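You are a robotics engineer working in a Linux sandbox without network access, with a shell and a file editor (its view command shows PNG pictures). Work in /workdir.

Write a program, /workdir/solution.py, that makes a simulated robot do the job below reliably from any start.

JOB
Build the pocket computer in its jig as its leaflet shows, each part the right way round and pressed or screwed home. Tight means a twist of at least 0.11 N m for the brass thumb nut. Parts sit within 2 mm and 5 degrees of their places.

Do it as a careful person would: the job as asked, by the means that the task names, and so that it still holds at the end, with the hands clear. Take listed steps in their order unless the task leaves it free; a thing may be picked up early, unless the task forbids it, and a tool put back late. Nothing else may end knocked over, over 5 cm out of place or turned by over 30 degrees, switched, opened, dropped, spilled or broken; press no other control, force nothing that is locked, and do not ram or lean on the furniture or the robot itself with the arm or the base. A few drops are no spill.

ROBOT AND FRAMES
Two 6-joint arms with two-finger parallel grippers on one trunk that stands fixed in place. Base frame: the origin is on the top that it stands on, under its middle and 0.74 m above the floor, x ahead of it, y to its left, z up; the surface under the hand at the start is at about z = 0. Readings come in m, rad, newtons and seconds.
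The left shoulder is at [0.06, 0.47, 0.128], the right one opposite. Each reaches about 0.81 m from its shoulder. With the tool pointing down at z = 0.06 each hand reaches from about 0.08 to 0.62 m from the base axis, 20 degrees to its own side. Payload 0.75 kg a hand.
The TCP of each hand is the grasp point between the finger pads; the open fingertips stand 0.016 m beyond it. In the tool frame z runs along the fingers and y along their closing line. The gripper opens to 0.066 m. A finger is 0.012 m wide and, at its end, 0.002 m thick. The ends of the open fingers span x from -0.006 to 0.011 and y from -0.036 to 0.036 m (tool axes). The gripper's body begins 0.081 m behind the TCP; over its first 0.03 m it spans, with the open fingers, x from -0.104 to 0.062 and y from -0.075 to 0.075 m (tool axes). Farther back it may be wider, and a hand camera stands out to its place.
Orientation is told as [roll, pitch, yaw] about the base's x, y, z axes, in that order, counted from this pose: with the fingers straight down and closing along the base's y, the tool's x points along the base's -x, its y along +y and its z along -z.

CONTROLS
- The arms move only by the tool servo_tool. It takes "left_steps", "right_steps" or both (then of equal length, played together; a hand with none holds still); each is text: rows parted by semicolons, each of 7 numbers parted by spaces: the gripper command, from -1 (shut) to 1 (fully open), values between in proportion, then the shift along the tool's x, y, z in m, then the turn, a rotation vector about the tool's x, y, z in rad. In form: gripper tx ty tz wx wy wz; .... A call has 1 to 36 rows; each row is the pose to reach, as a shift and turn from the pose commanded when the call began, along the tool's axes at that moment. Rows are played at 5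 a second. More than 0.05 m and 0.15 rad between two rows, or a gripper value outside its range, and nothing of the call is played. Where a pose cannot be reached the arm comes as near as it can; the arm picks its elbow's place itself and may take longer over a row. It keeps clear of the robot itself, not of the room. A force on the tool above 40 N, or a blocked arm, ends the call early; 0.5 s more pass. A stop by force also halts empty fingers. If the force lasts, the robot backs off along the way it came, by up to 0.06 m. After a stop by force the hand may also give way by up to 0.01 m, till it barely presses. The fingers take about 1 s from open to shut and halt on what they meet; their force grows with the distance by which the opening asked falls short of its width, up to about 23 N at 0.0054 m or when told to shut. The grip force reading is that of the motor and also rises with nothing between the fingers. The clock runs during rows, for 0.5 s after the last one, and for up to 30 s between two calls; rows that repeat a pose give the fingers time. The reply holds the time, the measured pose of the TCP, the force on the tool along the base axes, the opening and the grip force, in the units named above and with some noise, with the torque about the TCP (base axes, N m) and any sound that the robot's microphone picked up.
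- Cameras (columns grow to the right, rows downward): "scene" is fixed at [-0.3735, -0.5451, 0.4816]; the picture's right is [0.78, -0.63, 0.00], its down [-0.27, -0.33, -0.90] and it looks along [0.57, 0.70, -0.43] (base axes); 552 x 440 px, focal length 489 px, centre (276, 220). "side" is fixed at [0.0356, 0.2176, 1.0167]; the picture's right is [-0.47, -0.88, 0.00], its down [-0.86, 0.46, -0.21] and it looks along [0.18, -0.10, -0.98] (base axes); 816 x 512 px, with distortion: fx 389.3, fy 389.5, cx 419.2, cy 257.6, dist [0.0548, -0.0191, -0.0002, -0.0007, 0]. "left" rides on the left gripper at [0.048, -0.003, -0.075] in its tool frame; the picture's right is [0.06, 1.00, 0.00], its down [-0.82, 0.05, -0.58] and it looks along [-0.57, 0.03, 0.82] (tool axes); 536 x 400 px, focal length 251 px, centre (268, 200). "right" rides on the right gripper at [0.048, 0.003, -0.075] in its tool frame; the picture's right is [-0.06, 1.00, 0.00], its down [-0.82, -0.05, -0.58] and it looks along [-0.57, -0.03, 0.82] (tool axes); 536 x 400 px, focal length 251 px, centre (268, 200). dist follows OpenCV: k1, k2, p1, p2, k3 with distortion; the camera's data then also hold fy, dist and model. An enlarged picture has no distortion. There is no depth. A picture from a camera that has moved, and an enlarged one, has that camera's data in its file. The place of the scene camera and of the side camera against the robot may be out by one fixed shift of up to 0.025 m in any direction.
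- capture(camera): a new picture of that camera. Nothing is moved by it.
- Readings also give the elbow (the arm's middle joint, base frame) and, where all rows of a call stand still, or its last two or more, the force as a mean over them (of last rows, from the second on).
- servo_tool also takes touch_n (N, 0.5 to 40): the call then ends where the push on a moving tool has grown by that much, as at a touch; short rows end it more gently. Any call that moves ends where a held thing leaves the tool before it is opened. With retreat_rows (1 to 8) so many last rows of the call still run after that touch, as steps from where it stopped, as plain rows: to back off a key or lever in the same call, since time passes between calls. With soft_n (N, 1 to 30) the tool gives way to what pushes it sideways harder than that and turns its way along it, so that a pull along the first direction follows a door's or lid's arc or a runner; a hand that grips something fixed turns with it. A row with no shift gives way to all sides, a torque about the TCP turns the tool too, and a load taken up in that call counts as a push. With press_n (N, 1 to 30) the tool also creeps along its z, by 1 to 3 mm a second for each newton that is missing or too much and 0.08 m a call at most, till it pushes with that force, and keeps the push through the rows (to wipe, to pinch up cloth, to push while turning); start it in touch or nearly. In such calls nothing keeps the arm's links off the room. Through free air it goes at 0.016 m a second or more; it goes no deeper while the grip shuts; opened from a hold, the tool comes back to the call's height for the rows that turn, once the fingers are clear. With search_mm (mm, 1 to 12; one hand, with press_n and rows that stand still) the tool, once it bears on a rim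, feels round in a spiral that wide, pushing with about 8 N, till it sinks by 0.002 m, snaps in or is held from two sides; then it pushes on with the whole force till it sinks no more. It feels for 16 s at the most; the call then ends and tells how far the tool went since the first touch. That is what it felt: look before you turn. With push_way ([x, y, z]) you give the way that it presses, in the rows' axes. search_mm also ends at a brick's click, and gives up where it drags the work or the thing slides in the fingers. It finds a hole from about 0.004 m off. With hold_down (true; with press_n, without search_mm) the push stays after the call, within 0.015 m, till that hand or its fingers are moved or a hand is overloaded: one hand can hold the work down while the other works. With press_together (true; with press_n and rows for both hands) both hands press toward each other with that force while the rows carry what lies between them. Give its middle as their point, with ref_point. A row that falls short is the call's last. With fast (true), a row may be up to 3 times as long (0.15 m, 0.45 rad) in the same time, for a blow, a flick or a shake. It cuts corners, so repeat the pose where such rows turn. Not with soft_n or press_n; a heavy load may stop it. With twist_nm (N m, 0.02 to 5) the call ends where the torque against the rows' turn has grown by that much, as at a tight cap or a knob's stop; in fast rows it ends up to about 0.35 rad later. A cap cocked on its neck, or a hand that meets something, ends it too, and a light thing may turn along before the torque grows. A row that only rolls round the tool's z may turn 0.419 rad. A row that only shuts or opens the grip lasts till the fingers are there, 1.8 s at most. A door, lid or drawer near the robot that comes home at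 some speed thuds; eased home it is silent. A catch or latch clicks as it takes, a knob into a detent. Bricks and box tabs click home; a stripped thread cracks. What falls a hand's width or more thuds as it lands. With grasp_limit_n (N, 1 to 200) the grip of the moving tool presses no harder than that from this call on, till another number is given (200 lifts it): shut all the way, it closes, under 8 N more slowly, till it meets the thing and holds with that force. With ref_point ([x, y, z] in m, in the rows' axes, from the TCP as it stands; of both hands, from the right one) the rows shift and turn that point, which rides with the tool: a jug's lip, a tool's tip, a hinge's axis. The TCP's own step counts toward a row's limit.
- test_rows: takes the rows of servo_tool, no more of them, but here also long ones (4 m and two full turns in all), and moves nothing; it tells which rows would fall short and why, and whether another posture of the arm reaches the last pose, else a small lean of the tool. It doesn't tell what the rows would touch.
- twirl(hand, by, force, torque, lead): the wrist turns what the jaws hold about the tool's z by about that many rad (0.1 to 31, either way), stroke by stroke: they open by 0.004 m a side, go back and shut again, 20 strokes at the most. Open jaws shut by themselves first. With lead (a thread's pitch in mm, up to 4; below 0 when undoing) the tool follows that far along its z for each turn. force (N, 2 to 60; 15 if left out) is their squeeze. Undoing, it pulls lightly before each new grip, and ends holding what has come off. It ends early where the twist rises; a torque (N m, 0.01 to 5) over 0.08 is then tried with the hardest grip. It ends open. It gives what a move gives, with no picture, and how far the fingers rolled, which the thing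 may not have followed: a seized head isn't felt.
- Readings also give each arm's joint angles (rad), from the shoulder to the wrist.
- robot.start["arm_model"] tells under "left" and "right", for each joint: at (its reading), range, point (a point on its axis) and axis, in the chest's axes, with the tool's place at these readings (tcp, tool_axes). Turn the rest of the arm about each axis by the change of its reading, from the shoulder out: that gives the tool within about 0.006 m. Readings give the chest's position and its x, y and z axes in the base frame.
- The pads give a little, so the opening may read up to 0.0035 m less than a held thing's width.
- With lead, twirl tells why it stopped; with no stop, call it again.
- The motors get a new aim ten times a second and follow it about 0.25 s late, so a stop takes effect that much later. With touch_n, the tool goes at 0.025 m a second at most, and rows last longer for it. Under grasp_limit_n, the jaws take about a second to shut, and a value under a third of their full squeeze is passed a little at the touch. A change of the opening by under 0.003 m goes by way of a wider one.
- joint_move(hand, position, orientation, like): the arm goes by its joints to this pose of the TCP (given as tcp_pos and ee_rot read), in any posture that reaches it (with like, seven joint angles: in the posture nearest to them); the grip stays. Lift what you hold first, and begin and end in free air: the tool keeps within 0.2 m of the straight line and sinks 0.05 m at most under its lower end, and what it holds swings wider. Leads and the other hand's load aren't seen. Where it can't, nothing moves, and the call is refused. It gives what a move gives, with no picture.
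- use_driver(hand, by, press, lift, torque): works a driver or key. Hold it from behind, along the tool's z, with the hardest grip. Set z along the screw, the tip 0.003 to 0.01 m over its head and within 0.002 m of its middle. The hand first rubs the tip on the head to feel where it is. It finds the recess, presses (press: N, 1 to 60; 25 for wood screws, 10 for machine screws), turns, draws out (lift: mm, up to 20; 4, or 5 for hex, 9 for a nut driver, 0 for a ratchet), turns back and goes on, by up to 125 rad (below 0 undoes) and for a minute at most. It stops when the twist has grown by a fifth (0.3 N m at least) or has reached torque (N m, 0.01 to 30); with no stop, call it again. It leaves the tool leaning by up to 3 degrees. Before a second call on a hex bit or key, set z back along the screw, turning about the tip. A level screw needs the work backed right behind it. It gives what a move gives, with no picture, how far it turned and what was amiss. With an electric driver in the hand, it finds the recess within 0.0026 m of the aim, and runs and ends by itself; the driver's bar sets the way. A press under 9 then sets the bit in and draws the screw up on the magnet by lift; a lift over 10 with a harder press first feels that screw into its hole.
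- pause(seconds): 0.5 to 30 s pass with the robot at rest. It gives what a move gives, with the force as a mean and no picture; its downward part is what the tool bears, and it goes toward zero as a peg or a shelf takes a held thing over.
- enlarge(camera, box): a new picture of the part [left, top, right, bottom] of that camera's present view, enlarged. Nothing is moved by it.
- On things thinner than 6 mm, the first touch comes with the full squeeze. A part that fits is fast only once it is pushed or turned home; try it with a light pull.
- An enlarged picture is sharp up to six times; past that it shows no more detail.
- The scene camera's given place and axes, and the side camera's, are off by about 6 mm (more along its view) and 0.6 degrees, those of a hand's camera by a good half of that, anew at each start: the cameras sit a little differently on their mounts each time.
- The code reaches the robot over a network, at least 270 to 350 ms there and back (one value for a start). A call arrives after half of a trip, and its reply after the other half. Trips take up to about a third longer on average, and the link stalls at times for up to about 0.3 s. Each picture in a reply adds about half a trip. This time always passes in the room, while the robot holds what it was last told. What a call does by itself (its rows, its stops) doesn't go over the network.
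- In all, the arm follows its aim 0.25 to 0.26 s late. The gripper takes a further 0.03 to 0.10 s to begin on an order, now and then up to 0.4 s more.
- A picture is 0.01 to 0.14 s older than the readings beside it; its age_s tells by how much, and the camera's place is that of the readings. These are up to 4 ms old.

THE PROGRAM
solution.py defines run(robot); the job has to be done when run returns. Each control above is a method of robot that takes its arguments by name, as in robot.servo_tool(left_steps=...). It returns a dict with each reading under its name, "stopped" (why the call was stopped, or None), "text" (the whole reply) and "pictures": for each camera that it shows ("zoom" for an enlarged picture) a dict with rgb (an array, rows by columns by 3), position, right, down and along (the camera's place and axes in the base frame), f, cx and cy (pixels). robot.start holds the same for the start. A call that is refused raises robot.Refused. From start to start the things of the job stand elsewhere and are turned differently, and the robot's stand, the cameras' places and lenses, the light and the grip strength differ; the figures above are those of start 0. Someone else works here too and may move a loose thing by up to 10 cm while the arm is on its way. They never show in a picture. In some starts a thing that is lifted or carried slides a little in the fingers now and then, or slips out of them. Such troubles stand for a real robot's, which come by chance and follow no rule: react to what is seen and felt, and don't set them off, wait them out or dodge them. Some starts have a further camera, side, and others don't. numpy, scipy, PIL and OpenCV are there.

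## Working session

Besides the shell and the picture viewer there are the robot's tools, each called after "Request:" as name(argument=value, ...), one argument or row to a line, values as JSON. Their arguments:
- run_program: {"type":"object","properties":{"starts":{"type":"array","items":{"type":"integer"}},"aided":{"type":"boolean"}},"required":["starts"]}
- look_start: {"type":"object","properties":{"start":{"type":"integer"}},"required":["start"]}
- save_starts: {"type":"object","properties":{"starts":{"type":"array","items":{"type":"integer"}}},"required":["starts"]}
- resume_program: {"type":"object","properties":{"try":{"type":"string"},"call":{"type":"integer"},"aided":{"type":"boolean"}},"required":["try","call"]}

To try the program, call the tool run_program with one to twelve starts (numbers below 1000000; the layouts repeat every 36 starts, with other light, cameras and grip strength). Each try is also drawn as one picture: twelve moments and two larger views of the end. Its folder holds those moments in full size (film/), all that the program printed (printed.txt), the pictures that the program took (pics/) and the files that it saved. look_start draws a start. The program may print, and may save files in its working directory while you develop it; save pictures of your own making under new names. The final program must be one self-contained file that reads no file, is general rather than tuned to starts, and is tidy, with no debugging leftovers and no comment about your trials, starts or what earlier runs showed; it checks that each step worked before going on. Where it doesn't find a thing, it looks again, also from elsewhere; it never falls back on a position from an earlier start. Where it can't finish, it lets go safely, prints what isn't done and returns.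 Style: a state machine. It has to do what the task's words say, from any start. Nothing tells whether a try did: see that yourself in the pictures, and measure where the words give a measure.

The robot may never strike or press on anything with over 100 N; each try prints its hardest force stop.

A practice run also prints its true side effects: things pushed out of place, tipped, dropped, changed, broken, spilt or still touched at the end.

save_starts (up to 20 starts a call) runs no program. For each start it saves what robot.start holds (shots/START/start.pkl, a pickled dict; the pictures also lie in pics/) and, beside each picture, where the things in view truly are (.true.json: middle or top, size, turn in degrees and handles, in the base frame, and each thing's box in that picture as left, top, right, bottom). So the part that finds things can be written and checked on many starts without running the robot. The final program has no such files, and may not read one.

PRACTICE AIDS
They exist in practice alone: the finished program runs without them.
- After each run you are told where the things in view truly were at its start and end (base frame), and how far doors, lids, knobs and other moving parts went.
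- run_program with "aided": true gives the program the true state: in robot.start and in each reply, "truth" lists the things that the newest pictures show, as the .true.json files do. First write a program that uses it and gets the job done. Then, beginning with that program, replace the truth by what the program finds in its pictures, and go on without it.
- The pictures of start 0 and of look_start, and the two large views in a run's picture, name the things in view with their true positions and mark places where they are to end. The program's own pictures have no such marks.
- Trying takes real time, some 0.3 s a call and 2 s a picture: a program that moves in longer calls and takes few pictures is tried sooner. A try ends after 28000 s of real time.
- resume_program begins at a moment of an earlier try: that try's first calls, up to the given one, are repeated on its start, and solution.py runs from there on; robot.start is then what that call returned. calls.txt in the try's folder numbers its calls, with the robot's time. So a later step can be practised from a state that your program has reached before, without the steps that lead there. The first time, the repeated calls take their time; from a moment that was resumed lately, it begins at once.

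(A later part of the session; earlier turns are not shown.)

```bash
cd /workdir/dev; cat models.py arm.py
```

```text
from solids import *

# ---------------------------------------------------------------------------- the kit
# Shapes are in mm with z = 0 at their foot. Seen as on the leaflet, x points right and y away.

SIDES = (-1, 1)
QUADRANTS = ((1, 1), (-1, 1), (-1, -1), (1, -1))
STUDS = (-62, 48)


def jig_shape():
    solids = [box(0, 0, 176, 154, 0, 5, "jig", 5)]
    for a in SIDES:
        solids += [box(99 * a, 0, 22, 24, 0, 3.8, "jig"), disc(100 * a, 0, 8.6, 3.8, 6.4, "metal", plain=True)]
    for a, b in QUADRANTS:
        solids += [box(78.6 * a, 59.6 * b, 6, 22, 5, 7.9, "jig"), box(67.6 * a, 67.6 * b, 16, 6, 5, 7.9, "jig")]
    return Shape(solids)


def rack_shape():
    """The cell rack, in the jig's frame."""
    solids = [box(0, 130, 150, 34, 0, 4, "jig", 3), box(0, 130, 196, 24, 0, 3.8, "jig")]
    solids += [box(x * a, 130 + 10 * b, 4, 2, 4, 8, "jig") for x in (22, 58) for a, b in QUADRANTS]
    return Shape(solids + [disc(87 * a, 130, 8.6, 3.8, 6.4, "metal") for a in SIDES])


def shell_shape():
    """The back shell as it lies in the jig."""
    solids = [box(0, 0, 150, 128, 5, 8.9, "green", 2.5), box(0, -33, 116, 25, 8.9, 10.9, "black")]
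    solids += [box(x, -33, 11.2, 14.4, 10.9, 11, "red") for x in (-8.5, 47.5)]
    for a in SIDES:
        solids += [disc(50 * a, 48, 8, 8.9, 12.9, "green"), disc(50 * a, 12, 8, 8.9, 12.9, "green"),
                   disc(50 * a, 48, 3.6, 12.9, 20, "jig", plain=True)]
    for a, b in QUADRANTS:
        solids += [box(x * a, -33 + 11.15 * b, 5.8, 2.8, 10.9, 20.3, "black") for x in (10, 46)]
    for x in (-56, 0, 56):
        solids += [box(x, -33, 5, 13, 10.9, 23, "black", plain=True), box(x, -33, 1.9, 12.3, 23, 26.1, "metal")]
    for x in STUDS:
        solids += [disc(x, 0, 6, 8.9, 25, "green", plain=True), disc(x, 0, 5.1, 25, 39, "metal"),
                   Solid([(x + a, b, 39) for a, b in circle(5.1)], [(x + a, b, 41) for a, b in circle(3.1)], "metal")]
    return Shape(solids)


def board_shape():
    solids = [box(0, 0, 112, 50, 0, 2, "blue", 2), box(0, -22.5, 24, 5, 2, 9.1, "cream"),
              box(-53, -3, 4.1, 24.1, 2, 2.1, "orange")]
    for x, length in ((-28, 13.7), (0, 15.6), (28, 13.7)):
        solids += [box(x, 20.7, length, 9, 8.8, 9.1, "metal"), box(x, 20.7, length, 9, 2, 8.8, "grille", plain=True)]
    for a in SIDES:
        solids += [box(-28, -3 + 8.33 * a, 40.7, 2.05, 2, 4.7, "cream"), disc(50 * a, 18, 7.4, 2, 2.05, "brass"),
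                   box(-28 + 19.33 * a, -3, 2.05, 14.6, 2, 4.7, "cream")]
    outer, inner = circle(21.2)[::2] + (30, -3), circle(17)[::2] + (30, -3)
    return Shape(solids + [prism([outer[k - 1], outer[k], inner[k], inner[k - 1]], 2, 5.5, "black") for k in range(16)])


def processor_shape():
    return Shape([box(0, 0, 44, 30, 3, 4.8, "pcb", 1.5), box(0, 0, 36, 14, 0, 3, "black", plain=True),
                  box(0, 0, 24, 24, 4.8, 7, "pcb", plain=True), box(0, 0, 23.3, 23.3, 7, 7.8, "metal"),
                  box(-20, 0, 4.2, 24.1, 4.8, 4.9, "orange")])


def sink_shape():
    return Shape([box(0, 0, 28, 28, 0, 4, "copper")]
                 + [box(6.25 * a, 6.25 * b, 3, 3, 4, 10, "copper") for a in range(-2, 3) for b in range(-2, 3)])


def speaker_shape():
    return Shape([disc(0, 0, 28, 5, 12, "grille"), disc(0, 0, 16, 0, 5, "black")])


def cell_shape():
    return Shape([rod(-24.5, 15.2, 9, 18, "purple"), rod(15.2, 24, 9, 18, "red")])


def frame_shape():
    solids = [box(0, 0, 140.4, 16, 17.5, 23, "black"), box(68, 0, 12, 12.2, 23, 23.1, "orange")]
    for a in SIDES:
        solids += [box(0, 61.6 * a, 150, 4.8, 0, 23, "black"), box(72.6 * a, 0, 4.8, 118.4, 0, 23, "black")]
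    return Shape(solids + [disc(x, 0, 5.9, 23, 23.05, "glass") for x in STUDS])


def nut_shape():
    return Shape([disc(0, 0, 15, 0, 11, "brass"), disc(0, 0, 5.55, 11, 11.05, "bore")])


def screen_shape():
    return Shape([box(0, 0, 150, 56, 4, 12, "green", 2.5), box(0, 0, 138, 44, 0, 4, "black", plain=True),
                  box(0, 2.1, 124.6, 42.1, 12, 12.1, "glass"), box(57.4, -23.6, 10.3, 3.4, 12, 12.1, "orange")])


def keyboard_shape():
    solids = [box(0, 0, 150, 56, 4.8, 11, "green", 2.5), box(0, 0, 138, 44, 0, 4.8, "black", plain=True)]
    for row in range(4):
        for column in range(12):
            if (row, column) != (0, 6):
                extra = 11.12 * ((row, column) == (0, 5))
                x, y = 0.6 + (column - 5.5) * 11.12 + extra / 2, (row - 1.5) * 11.63
                rings = [[(x + a * (size + extra) / 2, y + b * size / 2, z) for a, b in QUADRANTS]
                         for size, z in ((9.15, 11), (8, 13))]
                solids.append(Solid(*rings, "orange" if (row, column) == (3, 0) else "cream"))
    return Shape(solids)


def leaflet_shape():
    """The leaning leaflet; its foot runs along x."""
    return Shape([Solid(*[[(210 * a, y + 2 * b + 2, z) for a, b in QUADRANTS] for y, z in ((0, 0), (153, 265))],
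                        "paper")])


def finger_shape(opening):
    """Both fingers in the tool's frame."""
    solids = []
    for side in SIDES:
        def section(x0, x1, y0, y1, z):
            return [(x, side * (opening / MM / 2 + y), z) for x, y in ((x0, y0), (x1, y0), (x1, y1), (x0, y1))]
        middle = section(-11.1, 14.0, 2.6, 14.6, -12)
        solids += [Solid(section(-1.3, 8.7, -0.1, 1.65, 16), middle, "finger"),
                   Solid(middle, section(-28, 23, 7, 37, -60), "finger", plain=True),
                   Solid(section(0, 27, 5, 36, -36), section(-20, 30, 7, 40, -70), "finger", plain=True)]
    return Shape(solids)
from models import *
from vision import *

def note(*words): pass  # dev

# ---------------------------------------------------------------------------- arms

JOINTS = [0, 1, 3, 4, 5, 6]
OPEN = 0.066
FINGERTIP = np.array([3.7, 0.0, 16.0]) * MM
STIFFNESS = np.array([43, 265, 227, 10, 37, 10.4])      # of the joints, in N m per rad


class Setback(Exception):
    """A step did not go as planned."""


def nearest_rotation(matrix):
    left, _, right = np.linalg.svd(matrix)
    return left @ right


def camera_pose(picture):
    return pose(nearest_rotation(np.c_[picture["right"], picture["down"], picture["along"]]), picture["position"])


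def reported_pose(reply, hand):
    rotation = Rotation.from_euler("xyz", reply[hand + "_ee_rot"]).as_matrix()
    return pose(rotation @ TOOL_DOWN, reply[hand + "_tcp_pos"])


class Chain:
    """The kinematics of one arm, as its motors tell them."""

    def __init__(self, model, chest):
        self.rest, self.limits = np.array(model["at"])[JOINTS], np.array(model["range"])[JOINTS]
        self.points = np.array(model["point"])[JOINTS] + chest
        self.axes = np.array(model["axis"])[JOINTS]
        self.axes /= norm(self.axes, axis=1, keepdims=True)
        self.tool = pose(nearest_rotation(np.transpose(model["tool_axes"])), np.array(model["tcp"]) + chest)

    def forward(self, angles):
        """The tool's pose, and a point and the axis of each joint."""
        rotation, shift, points, axes = np.eye(3), np.zeros(3), [], []
        for point, axis, change in zip(self.points, self.axes, angles - self.rest):
            points.append(rotation @ point + shift)
            axes.append(rotation @ axis)
            rotation = rotation @ turn(axis * change)
            shift = points[-1] - rotation @ point
        return pose(rotation, shift) @ self.tool, np.array(points), np.array(axes)

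    def solve(self, target, seed=None):
        """The joint angles for a pose, with the elbow up; None if it is out of reach."""
        if seed is None:
            wrist = apply(target @ inv(self.tool), self.points[4]) - self.points[0]
            wrist_at_rest = self.points[4] - self.points[0]
            swing = wrap(math.atan2(wrist[1], wrist[0]) - math.atan2(wrist_at_rest[1], wrist_at_rest[0]))
            roll = wrap(yaw_of(target) - yaw_of(self.tool) - swing)
            seed = self.rest + np.r_[swing * np.sign(self.axes[0, 2]), 0, 0, 0, 0, roll * np.sign(self.axes[5, 2])]
        angles = np.array(seed, float)
        for _ in range(20):
            tool, points, axes = self.forward(angles)
            miss = np.r_[target[:3, 3] - tool[:3, 3], turn_vector(target[:3, :3] @ tool[:3, :3].T)]
            if abs(miss).max() < 1e-6:
                return np.r_[angles[:5], wrap(angles[5])]
            jacobian = np.c_[np.cross(axes, tool[:3, 3] - points), axes].T
            change = np.linalg.solve(jacobian.T @ jacobian + 1e-7 * np.eye(6), jacobian.T @ miss)
            angles += change * min(1.0, 0.5 / abs(change).max())
        return None


class Arm:
    """One arm with its camera. Poses are true ones in the base frame; postures are joint readings."""

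    def __init__(self, robot, hand):
        self.robot, self.hand, self.side = robot, hand, 1 if hand == "left" else -1
        start = robot.start
        self.chain = Chain(start["arm_model"][hand], np.round(start["chest position"], 3))
        self.given_mount = inv(reported_pose(start, hand)) @ camera_pose(start["pictures"][hand])
        self.errors = np.zeros(15)      # of the joints' zeros (6), the camera's mount (6) and the arm's foot (3)
        self.slack = np.array([[0, 0, 0, 0, 0, 0], [3.5, 11.5, 9, 2.5, 2, 5]]).T * 1e-3     # bias and friction
        self.slack_covariance = np.array([np.diag([0.3 * band, 0.2 * band]) ** 2 for band in self.slack[:, 1]])
        self.grip, self.command = 1.0, None
        self.clicked, self.catches = False, 0       # whether a catch was heard to shut; how many more shut than opened
        self.clockwise = np.sign(self.chain.axes[5] @ self.chain.tool[:3, 2])
        self.read(start)

    # -- where things are

    def tool(self, posture=None):
        posture = self.posture if posture is None else posture
        return pose(None, self.errors[12:]) @ self.chain.forward(posture + self.errors[:6])[0]

    def tip(self):
        return apply(self.tool(), FINGERTIP)

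    def mount(self):
        return step_pose(self.errors[6:12]) @ self.given_mount

    def solve(self, target):
        """The posture that puts the tool at a pose; None if there is no comfortable one."""
        posture = self.reach(target)
        if posture is None:
            return None
        low = np.maximum(self.chain.limits[:, 0] + 0.06, (-np.inf, -np.inf, 0.55, -1.2, 0.3, -np.inf))
        high = np.minimum(self.chain.limits[:, 1] - 0.06, (np.inf, np.inf, np.inf, 1.2, np.inf, np.inf))
        return posture if (posture > low).all() and (posture < high).all() else None

    def reach(self, target):
        """The posture that puts the tool at a pose, comfortable or not; None if there is none."""
        angles = self.chain.solve(pose(None, -self.errors[12:]) @ target)
        return None if angles is None else angles - self.errors[:6]

    def read(self, reply):
        self.reply = reply  # dev
        self.listen(reply)
        self.opening, self.twist = reply[self.hand + "_grip_width"], reply[self.hand + "_moment"][2]
        self.locate(reported_pose(reply, self.hand), np.array(reply[self.hand + "_joint angles"])[JOINTS])

    def listen(self, reply):
        sounds = str(reply.get("heard"))
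        self.clicked |= "snap" in sounds
        self.catches += sounds.count("snap") - sounds.count("pop")
        note("HEARD", sounds) if "heard" in reply else None  # dev

    def locate(self, reported, near):
        posture = self.chain.solve(reported, near)
        self.posture = near if posture is None else posture

    def look(self):
        reply = self.robot.capture(camera=self.hand)
        self.listen(reply)
        picture = reply["pictures"][self.hand]
        self.locate(camera_pose(picture) @ inv(self.given_mount), self.posture)
        view = View(picture, table_colour(picture["rgb"]))
        view.posture, view.place = self.posture, self.tool() @ self.mount()
        view.fingers = (finger_shape(self.opening), inv(self.mount()))
        return view

    # -- moving

    def bias(self, posture):
        """What the command must be ahead of the posture for the joints to rest there."""
        _, points, axes = self.chain.forward(posture)
        elbow, wrist = (points[[2, 4]] - points[1]) @ np.cross(axes[1], UP)
        return self.slack[:, 0] - np.array([0, 0.030 * (wrist + elbow), 0.032 * (wrist - elbow), 0, 0, 0])

    def order(self, control, **arguments):
        """Calls one of the robot's controls, which must run to its end."""
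        try:
            reply = control(**arguments)
        except self.robot.Refused as refusal:
            self.command = None
            raise Setback(f"a move of the {self.hand} arm was refused: {refusal}") from refusal
        self.read(reply)
        if reply["stopped"] or "out of reach" in reply["text"]:
            self.command = None
            raise Setback(reply["stopped"] or f"the {self.hand} arm fell short of a pose")

    def commanded(self):
        """The pose that the arm is told to hold; where that is unknown, it is raised and given a new one."""
        if self.command is None:
            self.send([np.r_[UP @ self.tool()[:3, :3] * height, 0, 0, 0] for height in (0.008, 0.016, 0.016)])
            target = self.chain.forward(self.posture + self.bias(self.posture))[0]
            self.order(self.robot.joint_move, hand=self.hand, position=target[:3, 3].tolist(),
                       orientation=Rotation.from_matrix(target[:3, :3] @ TOOL_DOWN).as_euler("xyz").tolist(),
                       like=np.insert(self.posture, 2, 0).tolist())
            self.command = target
        return self.command

    def send(self, steps, **options):
        """Plays rows that are given from the present command on."""
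        rows = ";".join(" ".join(f"{value:.6f}" for value in (self.grip, *step)) for step in steps)
        self.order(self.robot.servo_tool, **{self.hand + "_steps": rows}, **options)
        if self.command is not None:
            self.command = self.command @ step_pose(steps[-1])

    def play(self, commands):
        """Plays commands that are given as joint angles, with rows in between where they lie far apart."""
        poses = [self.commanded()]
        for command in commands:
            way = pose_step(inv(poses[-1]) @ self.chain.forward(command)[0])
            count = 1 + int(max(norm(way[:3]) / 0.048, norm(way[3:]) / 0.145))
            poses += [poses[-1] @ step_pose(way * (k + 1) / count) for k in range(count)]
        for first in range(1, len(poses), 36):
            back = inv(self.command)
            self.send([pose_step(back @ each) for each in poses[first:first + 36]])

    def ask_opening(self, width):
        self.grip = float(np.clip(2 * width / OPEN - 1, -1, 1))

    def set_opening(self, width, **options):
        self.ask_opening(width)
        self.send(np.zeros((2, 6)), **options)

    def squeeze(self, force=200):
        self.set_opening(0, grasp_limit_n=force)

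    def glide(self, waypoints, pace=1.0):
        """Moves through postures, leading each joint by its friction, and leaves the joints free of strain."""
        self.commanded()
        corners = [self.posture] + list(waypoints)
        path = np.vstack([np.linspace(a, b, 8, endpoint=False) for a, b in zip(corners, corners[1:])] + corners[-1:])
        tools = [self.chain.forward(posture)[0] for posture in path]
        steps = np.array([pose_step(inv(a) @ b) for a, b in zip(tools, tools[1:])])
        effort = np.r_[0, np.cumsum(np.maximum(norm(steps[:, :3], axis=1) / 0.04, norm(steps[:, 3:], axis=1) / 0.13))]
        speeds = [1.0]
        while sum(speeds) * pace < effort[-1]:
            count = len(speeds) + 1
            speeds = [min(1.0, 0.4 * (k + 1), 0.2 * 2.0 ** min(count - 1 - k, 3)) for k in range(count)]
        marks = np.r_[0, np.cumsum(speeds)] / sum(speeds) * effort[-1]
        postures = np.array([np.interp(marks, effort, column) for column in path.T]).T
        commands, lean = [], np.zeros(6)
        for before, posture in zip(postures, postures[1:]):
            lean = np.where(abs(posture - before) > 1e-5, np.sign(posture - before), lean)
            commands.append(posture + self.bias(posture) + lean * self.slack[:, 1])
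        self.play(commands + [commands[-1]] * 2 + [postures[-1] + self.bias(postures[-1])])
        self.learn(postures[-1] - self.posture, lean, abs(postures[-1] - postures[0]))

    def push(self, posture, force):
        """Bears down with a force from a posture. Where the work gives way, the shoulder alone follows it."""
        tool, points, axes = self.chain.forward(posture + self.errors[:6])
        torque = -force * np.cross(axes, apply(tool, FINGERTIP) - points)[:, 2]
        lean = np.sign(posture - self.posture) * (abs(posture - self.posture) > 1e-3)
        lean[1] = np.sign(force)
        self.play([posture + self.bias(posture) + lean * self.slack[:, 1] + torque / STIFFNESS] * 3)

    def relax(self):
        self.push(self.posture, 0)

    def roll(self, angle, step=0.35):
        """Turns the wrist alone, to an angle that counts clockwise from the middle of its range."""
        change = angle - self.clockwise * self.chain.solve(self.commanded(), self.posture)[5]
        count = 1 + int(abs(change) / step)
        self.send([(0, 0, 0, 0, 0, change * min(row / count, 1)) for row in range(1, count + 3)])

    def learn(self, shortfall, lean, travel):
        """Updates each moved joint's bias and friction from how far it fell short."""
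        for joint in np.flatnonzero(lean):
            covariance, band = self.slack_covariance[joint], self.slack[joint, 1]
            covariance += np.diag([(0.04 + min(travel[joint], 0.25)) * band, 0.02 * band]) ** 2
            effect = np.array([1.0, lean[joint]])
            noise = (2.5e-3 + min(0.02 * travel[joint], 3e-3)) ** 2
            gain = covariance @ effect / (effect @ covariance @ effect + noise)
            self.slack[joint] += gain * np.clip(shortfall[joint], -0.01, 0.01)
            self.slack[joint, 1] = max(self.slack[joint, 1], 1e-3)
            covariance -= np.outer(gain, effect @ covariance)

    def trim(self, target, tilt=0.6 * DEG):
        """A posture that brings the fingertips to a pose, sparing waist and elbow if a slight tilt will do."""
        tool, points, axes = self.chain.forward(self.posture + self.errors[:6])
        tip = apply(tool, FINGERTIP)
        miss = np.r_[apply(target, FINGERTIP) - tip - self.errors[12:], turn_vector(target[:3, :3] @ tool[:3, :3].T)]
        jacobian = np.c_[np.cross(axes, tip - points), axes].T
        weight = np.array([1, 1, 1, 0.01, 0.01, 0.05])
        for free in ([1, 3, 4, 5], [0, 1, 3, 4, 5], [1, 2, 3, 4, 5], [0, 1, 2, 3, 4, 5]):
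            change = np.zeros(6)
            change[free] = np.linalg.lstsq(jacobian[:, free] * weight[:, None], miss * weight, rcond=None)[0]
            if norm((miss - jacobian @ change)[3:5]) < tilt:
                break
        return self.posture + change * (abs(change) * norm(jacobian[:3], axis=0) + 0.06 * abs(change) > 0.08 * MM)
```

```bash
cd /workdir/dev; cat finder.py bench.py parts.py
```

```text
from arm import *

# ---------------------------------------------------------------------------- finding things


def shades(rgb):
    """Logarithmic brightness and two measures of hue."""
    opponent = rgb @ OPPONENT.T
    return np.concatenate([np.log(opponent[..., :1] + 20), opponent[..., 1:] / (opponent[..., :1] + 25)], -1)


def resemblance(shade, material, shadow=0.15):
    """How much shades look like a material that may lie in a shadow of some depth, from 0 to 1."""
    expected = shades(np.array(COLOURS[material], np.float32))
    saturation = norm(expected[1:])
    along = expected[1:] / saturation if saturation > 0.01 else np.array([1, 0], np.float32)
    brighter, hue = shade[..., 0] - expected[0], shade[..., 1:] - 0.8 * expected[1:]
    brighter = brighter - np.clip(brighter, -shadow, 0)
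    distance = ((brighter / 0.3) ** 2 + (hue @ along / (0.06 + 0.2 * saturation)) ** 2
                + (hue @ (along[::-1] * (1, -1)) / (0.07 + 0.12 * saturation)) ** 2)
    return (1 / (1 + (distance / 4) ** 3)).astype(np.float32)


class Pattern:
    """A shape as seen from above, for finding it in a picture that is mapped onto the bench."""

    def __init__(self, shape, period):
        self.radius = norm(shape.corners[:, :2], axis=1).max()
        self.cell = np.clip(self.radius / 14, 1.3 * MM, 3 * MM)
        self.half = int((self.radius + 0.012) / self.cell) + 1
        axis = np.arange(-self.half, self.half + 1) * self.cell
        x, y = np.meshgrid(axis, axis)
        depth, _, solid, _ = cast([(shape, pose(np.diag([1.0, -1, -1]), (0, 0, 5)))],
                                  np.c_[x.ravel() / 5, -y.ravel() / 5, np.ones(x.size)])
        self.height = np.median(5 - depth[solid >= 0])
        material = np.array([s.material for s in shape.solids] + ["table"])[solid].reshape(x.shape)
        gap = cv2.distanceTransform((material == "table").astype(np.uint8), cv2.DIST_L2, 3) * self.cell
        masks = {name: material == name for name in set(material.ravel()) - {"table"}}
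        self.materials = sorted(masks, key=lambda name: -masks[name].sum())[:3]
        shares = np.array([masks[name].sum() for name in self.materials]) ** 0.5
        layers = [masks[name] / masks[name].sum() * 0.65 * share / shares.sum()
                  for name, share in zip(self.materials, shares)]
        rim = (gap > 0.002 + 0.15 * self.height) & (gap < 0.008 + 0.3 * self.height)
        self.materials.append("table")
        self.layers = np.dstack(layers + [0.35 * rim / rim.sum()]).astype(np.float32)
        count = max(1, int(period * self.radius / (2.5 * self.cell)))
        self.yaws = np.arange(count) * period / count

    def matches(self, view, hidden, low, high, count, level=0.0):
        """The best poses between two corners, at a level above the bench."""
        x, y = np.meshgrid(*[np.arange(a - self.half * self.cell, b + self.half * self.cell, self.cell)
                             for a, b in zip(low, high)])
        pixels = view.project(apply(inv(view.place), np.dstack([x, y, np.full_like(x, level + self.height)])))
        seen = view.shows(pixels, 0) & (sample(hidden, pixels / 4)[..., 0] < 0.5)
        if seen.sum() < 50:
            return []
        left, top, width, height = cv2.boundingRect(seen.astype(np.uint8))
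        crop = np.s_[max(top - self.half, 0):top + height + self.half, max(left - self.half, 0):left + width + self.half]
        x, y, pixels, seen = x[crop], y[crop], pixels[crop], seen[crop]
        if min(x.shape) <= 2 * self.half:
            return []
        shade = shades(sample(view.rgb, pixels))
        maps = np.dstack([np.where(seen, resemblance(shade, name), np.float32(0.35)) for name in self.materials])
        scores = np.array([cv2.matchTemplate(maps, cv2.warpAffine(
            self.layers, cv2.getRotationMatrix2D((self.half, self.half), -yaw / DEG, 1), self.layers.shape[:2]),
            cv2.TM_CCORR) for yaw in self.yaws])
        best, found = scores.max(0), []
        while len(found) < count and best.max() > 0.5:
            row, column = np.unravel_index(best.argmax(), best.shape)
            middle = row + self.half, column + self.half
            yaw = self.yaws[scores[:, row, column].argmax()]
            found.append((best.max(), flat_pose(x[middle], y[middle], level, yaw)))
            cv2.circle(best, (int(column), int(row)), int(0.7 * self.radius / self.cell), 0, -1)
        return found


def hidden_pixels(view, bodies):
    """Where bodies cover the picture, at a quarter of its size."""
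    columns, rows = np.meshgrid(*[np.arange(0, size, 4) for size in view.size])
    covered = cast(bodies, view.rays(np.c_[columns.ravel(), rows.ravel()]))[1] >= 0
    return covered.reshape(rows.shape).astype(np.float32)


def likeness(view, shape, place, others):
    """How well the picture has the shape's colours, and what share of the shape is in sight."""
    outline = view.project(apply(place, shape.corners))
    low, high = np.maximum(outline.min(0), -view.size), np.minimum(outline.max(0), 2 * view.size)
    step = max(math.sqrt(max(np.prod(high - low), 1) / 4000), 0.7)
    pixels = np.dstack(np.meshgrid(*[np.arange(a, b, step) for a, b in zip(low, high)])).reshape(-1, 2)
    depth, _, solid, _ = cast([(shape, place)], view.rays(pixels))
    shown = np.flatnonzero((solid >= 0) & view.shows(pixels, 0))
    shown = shown[cast(others, view.rays(pixels[shown]))[0] > depth[shown]]
    if len(shown) < 10:
        return 0.0, 0.0
    shade = shades(sample(view.rgb, pixels[shown]))
    material = np.array([s.material for s in shape.solids])[solid[shown]]
    names, counts = np.unique(material, return_counts=True)
    shadow = np.interp(place[2, 3], (0.12, 0.22), (0.8, 0.15))       # the hand's own
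    means = [resemblance(shade[material == name], name, shadow).mean() + 0.1 for name in names]
    weights = counts ** 0.5 * np.minimum(counts * step ** 2 / 60, 1)
    return math.exp(np.average(np.log(means), weights=weights)) - 0.1, len(shown) / (solid >= 0).sum()


def facing(view, shape, place, others):
    """From 1 where a shape's orange or red mark shows on the expected side, to -1 where it shows on the other."""
    marks = [solid for solid in shape.solids if solid.material in ("orange", "red")]
    if not marks:
        return 1.0
    middle = np.r_[marks[0].corners.mean(0)[:2], marks[0].corners[:, 2].max()]
    patch = middle + np.array([(x, y, 0) for x in range(-3, 4) for y in range(-3, 4)]) * MM
    votes = []
    for side in (1, -1):
        points = apply(place, patch * (side, side, 1))
        pixels = view.project(points)
        if view.shows(pixels).all() and (cast(others, view.rays(pixels))[0] > points[:, 2]).all():
            rgb = sample(view.rgb, pixels)
            redness = np.percentile((rgb[:, 0] - rgb[:, 2]) / (rgb.mean(1) + 25), 85)
            votes.append(side * np.clip((redness - 0.42) / 0.12, -1, 1))
    return np.mean(votes) if votes else 0.0
from finder import *

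# ---------------------------------------------------------------------------- the bench

HAND_SPHERES = np.array([(0, y, -88, 30) for y in (-55, -27, 0, 27, 55)] + [
    (48, 0, -82, 18), (-80, 0, -108, 32), (-45, 0, -112, 26), (0, 0, -135, 35), (0, 0, -185, 40)]) * MM
FINGER_SPHERES = np.array([(2, 18, -48, 26), (3, 9, -14, 15), (4, 3, 9, 7)]) * MM
MAST = [((0, 0, 0), (0, 0, 0.02), 0.044), ((0, 0, 0.02), (0, 0, 0.07), 0.034), ((0, 0, 0.08), (-0.17, 0, 0.55), 0.021)]
SIGHT_LINE = np.array([-0.24, 0.0, 0.97])       # in the tool's frame: the camera's clear view past the fingers
ARM_ERRORS = np.r_[np.array([1.8, 0.5, 0.5, 3.5, 2.5, 2.0]) * DEG, [4 * MM] * 3, [0.3 * DEG] * 3, [2 * MM] * 3]


def upright(x, y, z, yaw=0.0):
    """The tool's pose with the fingers straight down."""
    return flat_pose(x, y, z, yaw) @ pose(TOOL_DOWN)


def raised(place, height):
    return pose(None, UP * height) @ place


def camera_doubt(place, shift_mm, turn_deg):
    """Covariance of a thing's pose in a camera's frame that comes from not knowing the camera's pose."""
    carry = adjoint(inv(place))
    return carry @ spread(shift_mm, turn_deg) @ carry.T


def segment_distance(points, start, end):
    start, way = np.array(start), np.subtract(end, start)
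    return norm(points - start - np.clip((points - start) @ way / (way @ way), 0, 1)[:, None] * way, axis=1)


class Thing:
    """Something on the bench; `period` is the turn after which it looks the same."""

    def __init__(self, name, shape, period=2 * math.pi):
        self.name, self.shape, self.period = name, shape, period
        self.pattern = Pattern(shape, period)
        self.place = None


class Bench:
    """What is known of the workplace, and safe motion and seeing within it."""

    def __init__(self, robot):
        self.arms = [Arm(robot, "left"), Arm(robot, "right")]
        self.jig = Thing("jig", Shape(jig_shape().solids + shell_shape().solids))
        self.leaflet = Thing("leaflet", leaflet_shape())
        self.sightings, self.finger_fits = [], []

    # -- moving safely

    def clearance(self, arm, posture, opening=OPEN, load=None, floor=-1.0):
        """The least distance of a hand and the points that it carries from anything tall."""
        tool, joints, _ = arm.chain.forward(posture + arm.errors[:6])
        fingers = FINGER_SPHERES + (0, opening / 2, 0, 0)
        spheres = np.vstack([HAND_SPHERES, fingers, fingers * (1, -1, 1, 1)])
        if load is not None:
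            spheres = np.vstack([spheres, np.c_[load, np.zeros(len(load))]])
        centres, foot = apply(tool, spheres[:, :3]), joints[1] * (1, 1, 0)
        rods = MAST + [(foot, joints[1], 0.07), (joints[1], joints[2], 0.03)]
        gaps = [segment_distance(centres, start, end) - radius for start, end, radius in rods]
        gaps.append(centres[:, 2] - floor)
        if self.leaflet.place is None:
            gaps.append(np.maximum((0.44 - centres[:, 0]) * 0.866 + centres[:, 2] * 0.5, centres[:, 2] - 0.27))
        else:
            x, y, z = apply(inv(self.leaflet.place), centres).T
            gaps.append(norm(np.maximum([z * 0.5 - y * 0.866, abs(x) - 0.21, z - 0.265, y - 0.2], 0), axis=0))
        return (np.min(gaps, 0) - spheres[:, 3]).min()

    def route(self, arm, goal, load=None):
        """Postures that lead to a goal over the parts and clear of the mast and the leaflet."""
        start = arm.posture
        height = max(arm.tool()[2, 3], arm.tool(goal)[2, 3], 0.12)
        hub = arm.solve(upright(0.25, 0.22 * arm.side, min(height, 0.24)))
        routes = [[goal], [np.r_[start[:5], goal[5]], goal], [np.r_[goal[:5], start[5]], goal],
                  [np.r_[hub[:5], (start[5] + goal[5]) / 2], goal],
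                  [np.r_[hub[:5], start[5]], np.r_[hub[:5], goal[5]], goal]]

        def room(postures):
            return min(self.clearance(arm, posture, arm.opening, load, 0.035) for posture in postures)

        enough = min(0.02, room([start, goal]) - 0.002)
        return max(routes, key=lambda way: min(enough, room(np.vstack(
            [np.linspace(a, b, 14) for a, b in zip([start] + way, way)]))))

    def travel(self, arm, goal, load=None):
        """Takes a hand to a posture, after moving the other one out of its way."""
        if goal is None:
            raise Setback(f"a place is out of the {arm.hand} arm's reach")
        other = self.arms[arm is self.arms[0]]
        if other.tool()[1, 3] * other.side < 0.34 and not self.parking(arm, goal):
            self.park(other)
        arm.glide(self.route(arm, goal, load))

    def parking(self, arm, goal):
        return arm.tool(goal)[1, 3] * arm.side > 0.34 and arm.tool(goal)[2, 3] > 0.19

    def park(self, arm):
        goal = arm.solve(upright(0.26, 0.38 * arm.side, 0.2))
        self.travel(arm, goal)

    def viewpoint(self, arm, point, distance, yaw=0.0):
        """A posture from which the camera has a clear view of a point, as nearly from above as it can."""
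        outward = point[:2] - arm.chain.points[0, :2]
        axis = np.r_[outward[1], -outward[0], 0] / norm(outward)
        for lean in (0, 12, 24, 36, 48):
            for swing in (0, 30, -30, 60, -60, 90, -90, 135, -135, 180):
                rotation = turn(axis * lean * DEG) @ upright(0, 0, 0, yaw + swing * DEG)[:3, :3]
                posture = arm.solve(pose(rotation, point - rotation @ (arm.mount()[:3, 3] + SIGHT_LINE * distance)))
                if posture is not None and self.clearance(arm, posture, floor=0.035) > 0.02:
                    return posture
        return None

    def look_at(self, arm, point, distance, yaw=0.0):
        posture = self.viewpoint(arm, np.array(point, float), distance, yaw)
        if posture is None:
            return None
        self.travel(arm, posture)
        return arm.look()

    # -- calibration

    def sight_jig(self, arm, view):
        """Fits the jig in a picture and improves the arm's calibration with it. False if it is not there."""
        shape = self.jig.shape
        if any(sighting[0] is arm for sighting in self.sightings):
            guesses = [self.jig.place]
        else:
            matches = self.jig.pattern.matches(view, hidden_pixels(view, [view.fingers]), (0.1, -0.25), (0.4, 0.25), 3)
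            guesses = [place @ flat_pose(0, 0, 0, yaw) for _, place in matches for yaw in (0, math.pi)]
        priors = [inv(view.place) @ guess for guess in guesses]
        fits = [fit([view], shape, prior, camera_doubt(prior, 3, 1) + spread((5, 5, 12), 3), [view.fingers])
                for prior in priors]
        best = max(fits, key=lambda found: found.support, default=None)
        if best is None or best.support < 0.72 or best.count < 120:
            return False
        if self.jig.place is None:
            seen = view.place @ best.place
            self.jig.place = flat_pose(*seen[:2, 3], 0, yaw_of(seen))
        self.sightings.append((arm, view.posture, best))
        self.calibrate()
        return True

    def sight_fingers(self, arm, view):
        """Fits the fingertips in a picture, which tells where the camera sits on the hand."""
        shape, place = view.fingers
        found = fit([view], shape, place, spread(3.5, 0.15))
        if found.support > 0.6:
            self.finger_fits.append((arm, found))

    def calibrate(self):
        """Solves for the errors of both arms and the jig's place from all sightings."""
        prior = np.r_[ARM_ERRORS, ARM_ERRORS, 1, 1, 1] ** -2.0
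        for _ in range(4):
            normal = np.diag(prior)
            pull = -prior * np.r_[self.arms[0].errors, self.arms[1].errors, 0, 0, 0]
            terms = []
            for arm, posture, found in self.sightings:
                _, points, axes = arm.chain.forward(posture + arm.errors[:6])
                tool, to_jig = arm.tool(posture), adjoint(inv(self.jig.place))
                twists = np.c_[np.cross(points + arm.errors[12:], axes), axes].T
                effect = -to_jig @ np.c_[twists, adjoint(tool), np.eye(6, 3)]
                terms.append((arm, effect, np.eye(6)[:, [0, 1, 5]],
                              pose_step(inv(self.jig.place) @ tool @ arm.mount() @ found.place),
                              4 * found.covariance + camera_doubt(found.place, 0.3, 0.08)))
            for arm, found in self.finger_fits:
                terms.append((arm, -np.eye(6, 15, 6), np.zeros((6, 3)), pose_step(arm.mount() @ found.place),
                              4 * found.covariance + spread(0.1, (1, 1, 0.1))))
            for arm, effect, jig_effect, miss, covariance in terms:
                jacobian = np.c_[effect * (arm is self.arms[0]), effect * (arm is self.arms[1]), jig_effect]
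                normal += jacobian.T @ inv(covariance) @ jacobian
                pull += jacobian.T @ inv(covariance) @ miss
            change = np.linalg.solve(normal, pull)
            for arm, part in zip(self.arms, (change[:15], change[15:30])):
                arm.errors += part
            self.jig.place = self.jig.place @ flat_pose(change[30], change[31], 0, change[32])

    def learn_arm(self, arm):
        """Calibrates an arm by looking at the jig from several sides."""
        first = (0.24, 0.04, 0) if self.jig.place is None else self.jig.place[:3, 3]
        for point in (first, (0.2, 0.12, 0), (0.2, -0.12, 0), (0.3, 0.0, 0)):
            view = self.look_at(arm, point, 0.33)
            if view is not None:
                self.sight_fingers(arm, view)
                view.fingers = (view.fingers[0], inv(arm.mount()))
                if self.sight_jig(arm, view):
                    break
        else:
            raise Setback("the jig was not found")
        seen = 0
        for shift, distance, yaw in ((0.12, 0.3, 0), (0.0, 0.21, 80), (0.09, 0.22, 10), (-0.03, 0.2, -80), (0, 0.2, 0)):
            view = self.look_at(arm, self.jig.place[:3, 3] + (0, shift * arm.side, 0), distance, yaw * DEG)
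            if view is not None:
                self.sight_fingers(arm, view)
                seen += self.sight_jig(arm, view)
        if seen < 3:
            raise Setback(f"the {arm.hand} camera could not make out the jig")

    def survey(self, arm):
        """Pictures of an arm's half of the bench."""
        points = [(x, 0.22 * arm.side, 0) for x in (0.0, 0.11, 0.22, 0.33, 0.44, 0.55)]
        return [view for view in (self.look_at(arm, point, 0.34) for point in points) if view is not None]
from bench import *

# ---------------------------------------------------------------------------- the parts and their seats

LOOSE, SNAP, THREAD = "loose", "snap", "thread"
ANY_WAY = 15 * DEG


class Hold:
    """A way to hold a part: the tool's pose in the part's frame, and the width between the fingers."""

    def __init__(self, height, yaw, width, tilt, tip):
        rotation = turn((0, tilt * DEG, 0)) @ TOOL_DOWN
        self.tool = (flat_pose(0, 0, (height + 5 * math.sin(abs(tilt) * DEG)) * MM, yaw * DEG)
                     @ pose(rotation, -rotation @ tip))
        self.width, self.tilt, self.cost = width * MM, tilt, (tilt / 12) ** 2
        self.opening = min(self.width + 0.010, OPEN)
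        self.grounded = height == 0


class Part(Thing):
    """A part of the computer. Lengths are in mm.

    It rests on `base`, at the place `seat` in the jig. It is still free at the height `rim` above its seat, has
    found its way in below the height `entry`, and comes down `aside` to pass what stands next to the seat.
    Each grip, and the place to press on it, is the height of the fingertips, the yaw of the tool and the width
    between the fingers. A catch takes less than `force`. A landmark helps to place other parts once it is in."""

    def __init__(self, name, shape, base, seat, fastening=LOOSE, rim=0.0, entry=0.0, aside=0.0, grips=(), press=None,
                 force=0, period=2 * math.pi, repeat=0.0, landmark=True):
        super().__init__(name, shape, period)
        self.base, self.seat, self.fastening = base, flat_pose(*np.array(seat) * MM), fastening
        self.rim, self.entry, self.aside, self.repeat = rim * MM, entry * MM, aside * MM, repeat * MM
        self.force, self.landmark = force, landmark
        tip = FINGERTIP * (fastening != THREAD, 1, 1)
        self.holds = [Hold(height, yaw + flip, width, tilt, tip) for height, yaw, width in grips
                      for flip in (0, 180) for tilt in (0, 10, -10, 20, -20, 30, -30)]
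        self.presses = [Hold(press[0], press[1] + flip, press[2], 0, tip) for flip in (0, 180) if press]
        self.spin = 5 if period == ANY_WAY else None        # the turn that cannot be seen, as an index into a step
        self.play = spread((5, 5, 3), (0.7, 0.7, 4))        # how far it may be from where it was seen from afar
        self.built_in, self.doubt = None, None

    def narrowed(self, doubt):
        """A covariance without the turn that cannot be seen on a round part."""
        doubt = doubt.copy()
        if self.spin is not None:
            doubt[self.spin], doubt[:, self.spin], doubt[self.spin, self.spin] = 0, 0, 1e-10
        return doubt

    def turns(self):
        """The turns that leave the part as it is."""
        return [flat_pose(0, 0, 0, yaw) for yaw in np.arange(0, 6.28, self.period)]

    def home(self):
        """Its seat in the jig, as its base really lies."""
        return self.base.built_in @ inv(self.base.seat) @ self.seat

    def rests_on(self, other):
        return self is other or (self.base is not None and self.base.rests_on(other))


def kit():
    """The back shell, and after it the parts in the leaflet's order."""
    shell = Part("back shell", shell_shape(), None, (0, 0, 0))
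    shell.built_in = shell.seat
    board = Part("main board", board_shape(), shell, (0, 30, 12.9), LOOSE, 7.5, 2, grips=[(0, 0, 50)])
    processor = Part("processor module", processor_shape(), board, (-28, 27, 14.9), SNAP, 3, 5,
                     grips=[(1.5, 90, 44)], press=(4.8, 90, 35), force=10)
    sink = Part("copper heat sink", sink_shape(), board, (-28, 27, 21), SNAP, 3.5, 5,
                grips=[(1.5, 0, 28), (1.5, 90, 28)], press=(10, 0, 11), force=10, period=90 * DEG, landmark=False)
    speaker = Part("round speaker", speaker_shape(), board, (30, 27, 14.9), LOOSE, 4, 1.8,
                   grips=[(6, 90, 28)], period=ANY_WAY, landmark=False)
    cells = [Part("lithium cell", cell_shape(), shell, (x, -33, 11.4), SNAP, 15, 10.5,
                  grips=[(3.5, 0, 18)], press=(18, 90, 24), force=18, landmark=False) for x in (-28, 28)]
    for cell in cells:
        cell.spin, cell.play = 3, spread((5, 5, 4), (0, 8, 5))
    frame = Part("middle frame", frame_shape(), shell, (0, 0, 8.9), LOOSE, 15, 1.8, grips=[(17, 0, 16)])
    nuts = [Part("brass thumb nut", nut_shape(), shell, (x, 0, 31.9), THREAD, 9.5, 6.8,
                 grips=[(0, 0, 15)], period=ANY_WAY, landmark=False) for x in STUDS]
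    screen = Part("screen unit", screen_shape(), frame, (0, 36, 27.9), SNAP, 4.5, 6, 3,
                  grips=[(7, 0, 56)], press=(12, 0, 50), force=28)
    keyboard = Part("keyboard unit", keyboard_shape(), frame, (0, -36, 27.1), SNAP, 5, 6, -3,
                    grips=[(7.3, 0, 56)], press=(11, 0, 50), force=28, repeat=11.12)
    return [shell, board, processor, sink, speaker, *cells, frame, *nuts, screen, keyboard]
```

```bash
cd /workdir/dev; cat seeing.py planner.py
```

```text
from parts import *

# ---------------------------------------------------------------------------- keeping track of the parts

WORK_AREA = np.array([(-0.12, -0.52), (0.64, 0.52)])
LEAFLET_SLOPE = np.array([0, 0.5, 0.866])


def ruling(views, places):
    """How clearly the leaflet's thin printed lines show, for each of its possible places."""
    rows = [(x, 0, 0) + LEAFLET_SLOPE * h for h in (6, 93, 180, 267) for x in np.linspace(-190, 190, 20)]
    columns = [(x, 0, 0) + LEAFLET_SLOPE * h for x in np.linspace(-201, 201, 5) for h in np.linspace(15, 260, 16)]
    points = np.array(rows + columns) * MM
    across = np.array([LEAFLET_SLOPE] * len(rows) + [(1, 0, 0)] * len(columns)) * 4 * MM
    total = np.zeros(len(places))
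    for view in views:
        grey = np.log(cv2.GaussianBlur(view.image[..., 0], (0, 0), 0.7).clip(1) + 10)
        grey[cv2.resize(hidden_pixels(view, [view.fingers]), view.size) > 0] = 0
        grey[[0, -1]], grey[:, [0, -1]] = 0, 0
        seen = inv(view.place) @ places
        rotations, shifts = seen[:, :3, :3].transpose(0, 2, 1), seen[:, None, :3, 3]
        left, line, right = (sample(grey, view.project((points + k * across) @ rotations + shifts))[..., 0]
                             for k in (-1, 0, 1))
        darker, lighter = np.minimum(left, right), np.maximum(left, right)
        total += ((np.clip(darker - line, 0, 0.04) - np.clip(line - lighter, 0, 0.04)) * (darker > 4.9)).sum(1)
    return total / 0.04


def merged(parts, frame=np.eye(4)):
    """The solids of built-in parts, in a frame that is given in the jig's."""
    return [solid.moved(inv(frame) @ part.built_in, not part.landmark) for part in parts for solid in part.shape.solids]


class Lookout(Bench):
    """Finds the parts and follows them from picture to picture."""

    def __init__(self, robot):
        super().__init__(robot)
        self.shell, *self.parts = kit()
        self.plate, self.rack = jig_shape(), rack_shape()
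        self.rebuild()

    def built(self):
        return [part for part in [self.shell] + self.parts if part.built_in is not None]

    def rebuild(self):
        self.assembly = Shape(self.plate.solids + merged(self.built()))

    def bodies(self, without=None):
        """The shapes and places of all that is known to lie on the bench."""
        bodies = [(self.assembly, self.jig.place), (self.rack, self.jig.place)]
        bodies += [(part.shape, part.place) for part in self.parts if part.place is not None and part is not without]
        return bodies + [(self.leaflet.shape, self.leaflet.place)] * (self.leaflet.place is not None)

    def scenery(self, view, without=None):
        return [(shape, inv(view.place) @ place) for shape, place in self.bodies(without)] + [view.fingers]

    def find_leaflet(self, views):
        def best(place, xs, ys, yaws, count=1):
            places = np.array([place @ flat_pose(x * MM, y * MM, 0, yaw * DEG) for x in xs for y in ys for yaw in yaws])
            scores = ruling(views, places)
            return [(scores[k], places[k]) for k in np.argsort(-scores)[:count]]

        rough = best(self.jig.place, [0], range(130, 330, 2), np.arange(-12, 12.1, 0.75), 6)
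        _, place = max((best(place, range(-220, 220, 2), [0], [0])[0] for _, place in rough), key=lambda c: c[0])
        score, place = best(place, range(-6, 7, 2), range(-8, 9, 2), np.arange(-2, 2.1, 0.5))[0]
        self.leaflet.score = score  # dev
        if score > 60:
            self.leaflet.place = place

    # -- loose parts

    def rate(self, view, part, found, others):
        """Gives a fit its score for the part being there, from 0 to 1."""
        like, shown = likeness(view, part.shape, found.place, others)
        found.facing = facing(view, part.shape, found.place, others)
        found.like, found.shown = like, shown  # dev
        found.score = (math.sqrt(found.support * like) * min(1.0, shown / 0.25, found.count / 10)
                       * np.interp(found.facing, (-1, 0, 1), (0.6, 0.9, 1)))
        return found

    def examine(self, view, part, place, doubt):
        """Fits a part near a place. Rows of like features are also tried one feature further on."""
        others, doubt = self.scenery(view, part), part.narrowed(doubt)
        fits = [fit([view], part.shape, inv(view.place) @ place, doubt, others)]
        if part.repeat and doubt[0, 0] > (0.2 * part.repeat) ** 2:
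            starts = [fits[0].place @ flat_pose(side * part.repeat, 0) for side in SIDES]
            fits += [refine([view], part.shape, start, start, doubt, others) for start in starts]
        return max((self.rate(view, part, found, others) for found in fits), key=lambda found: found.score)

    def adopt(self, view, part, found):
        part.place, part.doubt = view.place @ found.place, 4 * found.covariance + spread(0.05, 0.01)

    def adopt_best(self, part, guesses, doubt):
        """Tries guesses [(view, place)] both ways round. False if the part is at none of them."""
        results = [(self.examine(view, part, place @ flat_pose(0, 0, 0, flip), doubt), view)
                   for view, place in guesses for flip in ((0, math.pi) if part.period > math.pi else (0,))]
        found, view = max(results, key=lambda result: result[0].score, default=(None, None))
        if found is None:
            return False
        note("discover", part.name, found, (view.place @ found.place)[:3, 3] / MM, view, part)
        if found.score > 0.6:
            self.adopt(view, part, found)
        return found.score > 0.6

    def discover(self, part, views):
        """Searches pictures for a part that lies on the bench."""
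        candidates = []
        for view in views:
            hidden = hidden_pixels(view, [body for body in self.scenery(view, part) if body[0] is not self.rack])
            reach = 0.06 + 0.6 * view.place[2, 3]
            low = np.maximum(view.place[:2, 3] - reach, WORK_AREA[0])
            high = np.minimum(view.place[:2, 3] + reach, WORK_AREA[1])
            if (low < high).all():
                candidates += [(score, view, place) for score, place in part.pattern.matches(view, hidden, low, high, 2)]
        taken = [other.place[:2, 3] for other in self.parts if other is not part and other.place is not None]
        candidates = [c for c in candidates if all(norm(c[2][:2, 3] - spot) > 0.014 for spot in taken)]
        return self.adopt_best(part, [c[1:] for c in sorted(candidates, key=lambda c: -c[0])[:5]], part.play)

    def discover_fallen(self, part, view, last):
        """Searches a picture for a part that may lie askew on other things, near the pose where it was lost."""
        hidden, (x, y, z) = hidden_pixels(view, [view.fingers]), last[:3, 3]
        levels = np.arange(0.002, min(z + 0.008, 0.05), 0.008)
        matches = [match for level in levels
                   for match in part.pattern.matches(view, hidden, last[:2, 3] - 0.08, last[:2, 3] + 0.08, 2, level)]
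        places = [flat_pose(x, y, level, yaw_of(last)) for level in levels]
        places += [place for _, place in sorted(matches, key=lambda match: -match[0])[:8]]
        twins = [self.jig.place @ other.built_in for other in self.built() if other.name == part.name]
        twins += [other.place for other in self.parts if other.name == part.name and other.place is not None]
        places = [place for place in places if all(norm(place[:2, 3] - twin[:2, 3]) > 0.014 for twin in twins)]
        return self.adopt_best(part, [(view, place) for place in places], spread(4, (9, 9, 6)))

    # -- the assembly

    def sight_assembly(self, view, expected, shift_mm, turn_deg, load=()):
        """Where a picture shows the jig with all that is built in; None if it does not."""
        prior = inv(view.place) @ expected
        others = [view.fingers] + [(shape, inv(view.place) @ place) for shape, place in load]
        found = fit([view], self.assembly, prior, camera_doubt(prior, shift_mm, turn_deg), others)
        note("jig", found, offset(expected, view.place @ found.place), view, (self.assembly, found.place, others))
        return view.place @ found.place if found.support > 0.55 else None

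    def sight_base(self, view, jig, base):
        """Follows the little that a built-in part, with all that rests on it, has shifted in the jig."""
        riders = [part for part in self.built() if part.rests_on(base)]
        rest = Shape(self.plate.solids + merged([part for part in self.built() if part not in riders]))
        shape, seen = Shape(merged(riders, base.built_in)), inv(view.place) @ jig
        prior = seen @ base.built_in
        found = fit([view], shape, prior, spread((0.6, 0.6, 0.01), (0.01, 0.01, 0.4)), [view.fingers, (rest, seen)])
        note("base", base.name, found, offset(prior, found.place), view, (shape, found.place, [view.fingers, (rest, seen)]))
        if found.support > 0.6:
            change = inv(seen) @ found.place @ inv(base.built_in)
            for part in riders:
                part.built_in = change @ part.built_in
            self.rebuild()
from seeing import *

# ---------------------------------------------------------------------------- choosing hand and hold

CARRY_HEIGHT = 0.06
RELAY_COST = 2.5


class Move:
    """One hand's way of taking a part to its seat or, as a relay, to a spot on the bench."""

    def __init__(self, arm, hold, source, target, cost, relay=False):
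        self.arm, self.hold, self.source, self.target, self.cost, self.relay = arm, hold, source, target, cost, relay


def finger_points(opening):
    """Points on the outside of both fingers, in the tool's frame."""
    return np.array([(x, side * (opening / MM / 2 + y), 16 - h) for side in SIDES for h in (0, 4, 8, 14, 20, 28, 40)
                     for x in (-1.3 - 0.35 * h, 3.7, 8.7 + 0.19 * h) for y in (0, 1.7 + 0.465 * h)]) * MM


class Planner(Lookout):

    def reach_cost(self, arm, hold, place):
        """How awkward it is for an arm to hold a part at a place and to lift it from there."""
        tool = place @ hold.tool
        posture = arm.solve(tool)
        above = None if posture is None else arm.solve(raised(tool, CARRY_HEIGHT + 0.015 - place[2, 3]))
        if above is None or max(abs(posture[5]), abs(above[5])) > 2.9:
            return math.inf
        room = min(self.clearance(arm, each, hold.opening) for each in (posture, above))
        if room < -0.004:
            return math.inf
        return (max(0.02 - room, 0) / 0.008) ** 2 + (max(0.8 - above[2], 0) / 0.25) ** 2

    def crowd_cost(self, part, hold, place):
        """How near the open fingers come to the part's neighbours."""
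        points = apply(place @ hold.tool, finger_points(hold.opening))
        gap = min(shape.distance(apply(inv(at), points), 0.005) for shape, at in self.bodies(part))
        return ((0.005 - gap) / 0.002) ** 2

    def take_cost(self, arm, part, hold, place):
        cost = self.reach_cost(arm, hold, place)
        return cost + self.crowd_cost(part, hold, place) if cost < math.inf else cost

    def seat_of(self, part):
        return self.jig.place @ part.home()

    def takes(self, part, arm, hold, place):
        """The cheapest way of taking a part that lies at a place with a hold: its cost and the part's pose."""
        return min(((self.take_cost(arm, part, hold, place @ twist), place @ twist) for twist in part.turns()),
                   key=lambda option: option[0])

    def plan(self, part, views):
        """The next move of a part: to its seat, or else to a free spot from which it can go there."""
        seat = self.seat_of(part)
        endings = [(hold.cost + self.reach_cost(arm, hold, seat), arm, hold) for arm in self.arms for hold in part.holds
                   if part.fastening != THREAD or not hold.tilt]
        endings = sorted((ending for ending in endings if ending[0] < math.inf), key=lambda ending: ending[0])
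        best = Move(None, None, None, None, math.inf)
        for cost, arm, hold in endings:
            if cost < best.cost:
                take, source = self.takes(part, arm, hold, part.place)
                if cost + take < best.cost:
                    best = Move(arm, hold, source, seat, cost + take)
        if best.cost > RELAY_COST + endings[0][0]:
            best = self.plan_relay(part, endings, views, best)
        if best.arm is None:
            raise Setback(f"no hand can take the {part.name}")
        return best

    def plan_relay(self, part, endings, views, best):
        starts = []
        for arm in self.arms:
            for hold in part.holds:
                cost, source = self.takes(part, arm, hold, part.place)
                starts.append((cost + 0.3 * hold.cost, arm, hold, source))
        starts = sorted((start for start in starts if start[0] < math.inf), key=lambda start: start[0])[:6]
        if not starts:
            return best
        floor = RELAY_COST + starts[0][0] + endings[0][0]
        for spot_cost, spot in self.free_spots(part, views, starts[0][1], endings[0][1]):
            if floor + spot_cost > best.cost - 0.2:
                break
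            first = min(((cost + self.take_cost(arm, part, hold, spot), arm, hold, source)
                         for cost, arm, hold, source in starts), key=lambda option: option[0])
            if first[0] < math.inf:
                second = min(cost + self.take_cost(arm, part, hold, spot) for cost, arm, hold in endings[:6])
                total = RELAY_COST + spot_cost + first[0] + second
                if total < best.cost:
                    best = Move(*first[1:], spot, total, relay=True)
        return best

    def free_spots(self, part, views, giver, taker, count=150):
        """Poses on the bench where a part would lie clear of everything, those in easy reach first."""
        cell = 0.004
        x, y = np.meshgrid(*[np.arange(low, high, cell) for low, high in WORK_AREA.T])
        floor = np.dstack([x, y, np.zeros_like(x)])
        bare = np.zeros(x.shape, bool)
        for view in views:
            seen = apply(inv(view.place), floor)
            pixels = view.project(seen)
            shade = shades(sample(view.rgb, pixels))
            bare |= (view.shows(pixels) & (norm(seen, axis=2) < 1.35 * view.place[2, 3]) & (shade[..., 0] > 4.95)
                     & (norm(shade[..., 1:], axis=2) < 0.08))
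        bare = bare.astype(np.uint8)
        for shape, place in self.bodies(part):
            outline = cv2.convexHull(np.rint((apply(place, shape.corners)[:, :2] - WORK_AREA[0]) / cell).astype(np.int32))
            cv2.fillConvexPoly(bare, outline, 0)
        cv2.circle(bare, np.rint(-WORK_AREA[0] / cell).astype(int).tolist(), int(0.05 / cell), 0, -1)
        room = cv2.distanceTransform(bare, cv2.DIST_L2, 5) * cell
        footprint = np.array([(a, b, 0) for a in np.linspace(part.shape.low[0], part.shape.high[0], 9)
                              for b in np.linspace(part.shape.low[1], part.shape.high[1], 7)])
        centres = floor[::3, ::3][room[::3, ::3] > 0.015]
        stretch = np.max([norm(centres[:, :2] - arm.chain.points[0, :2], axis=1) for arm in (giver, taker)], 0)
        spots = []
        for yaw in np.arange(12) * 30 * DEG:
            points = centres[:, None] + apply(flat_pose(0, 0, 0, yaw), footprint)
            gap = sample(room, (points[..., :2] - WORK_AREA[0]) / cell)[..., 0].min(1)
            cost = (np.maximum(0.025 - gap, 0) / 0.012) ** 2 + (np.maximum(stretch - 0.5, 0) / 0.08) ** 2
            spots += [(c, flat_pose(*centre, yaw)) for c, centre in zip(cost[gap > 0.007], centres[gap > 0.007])]
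        np.random.default_rng(0).shuffle(spots)
        return sorted(spots, key=lambda spot: spot[0])[:count]
```

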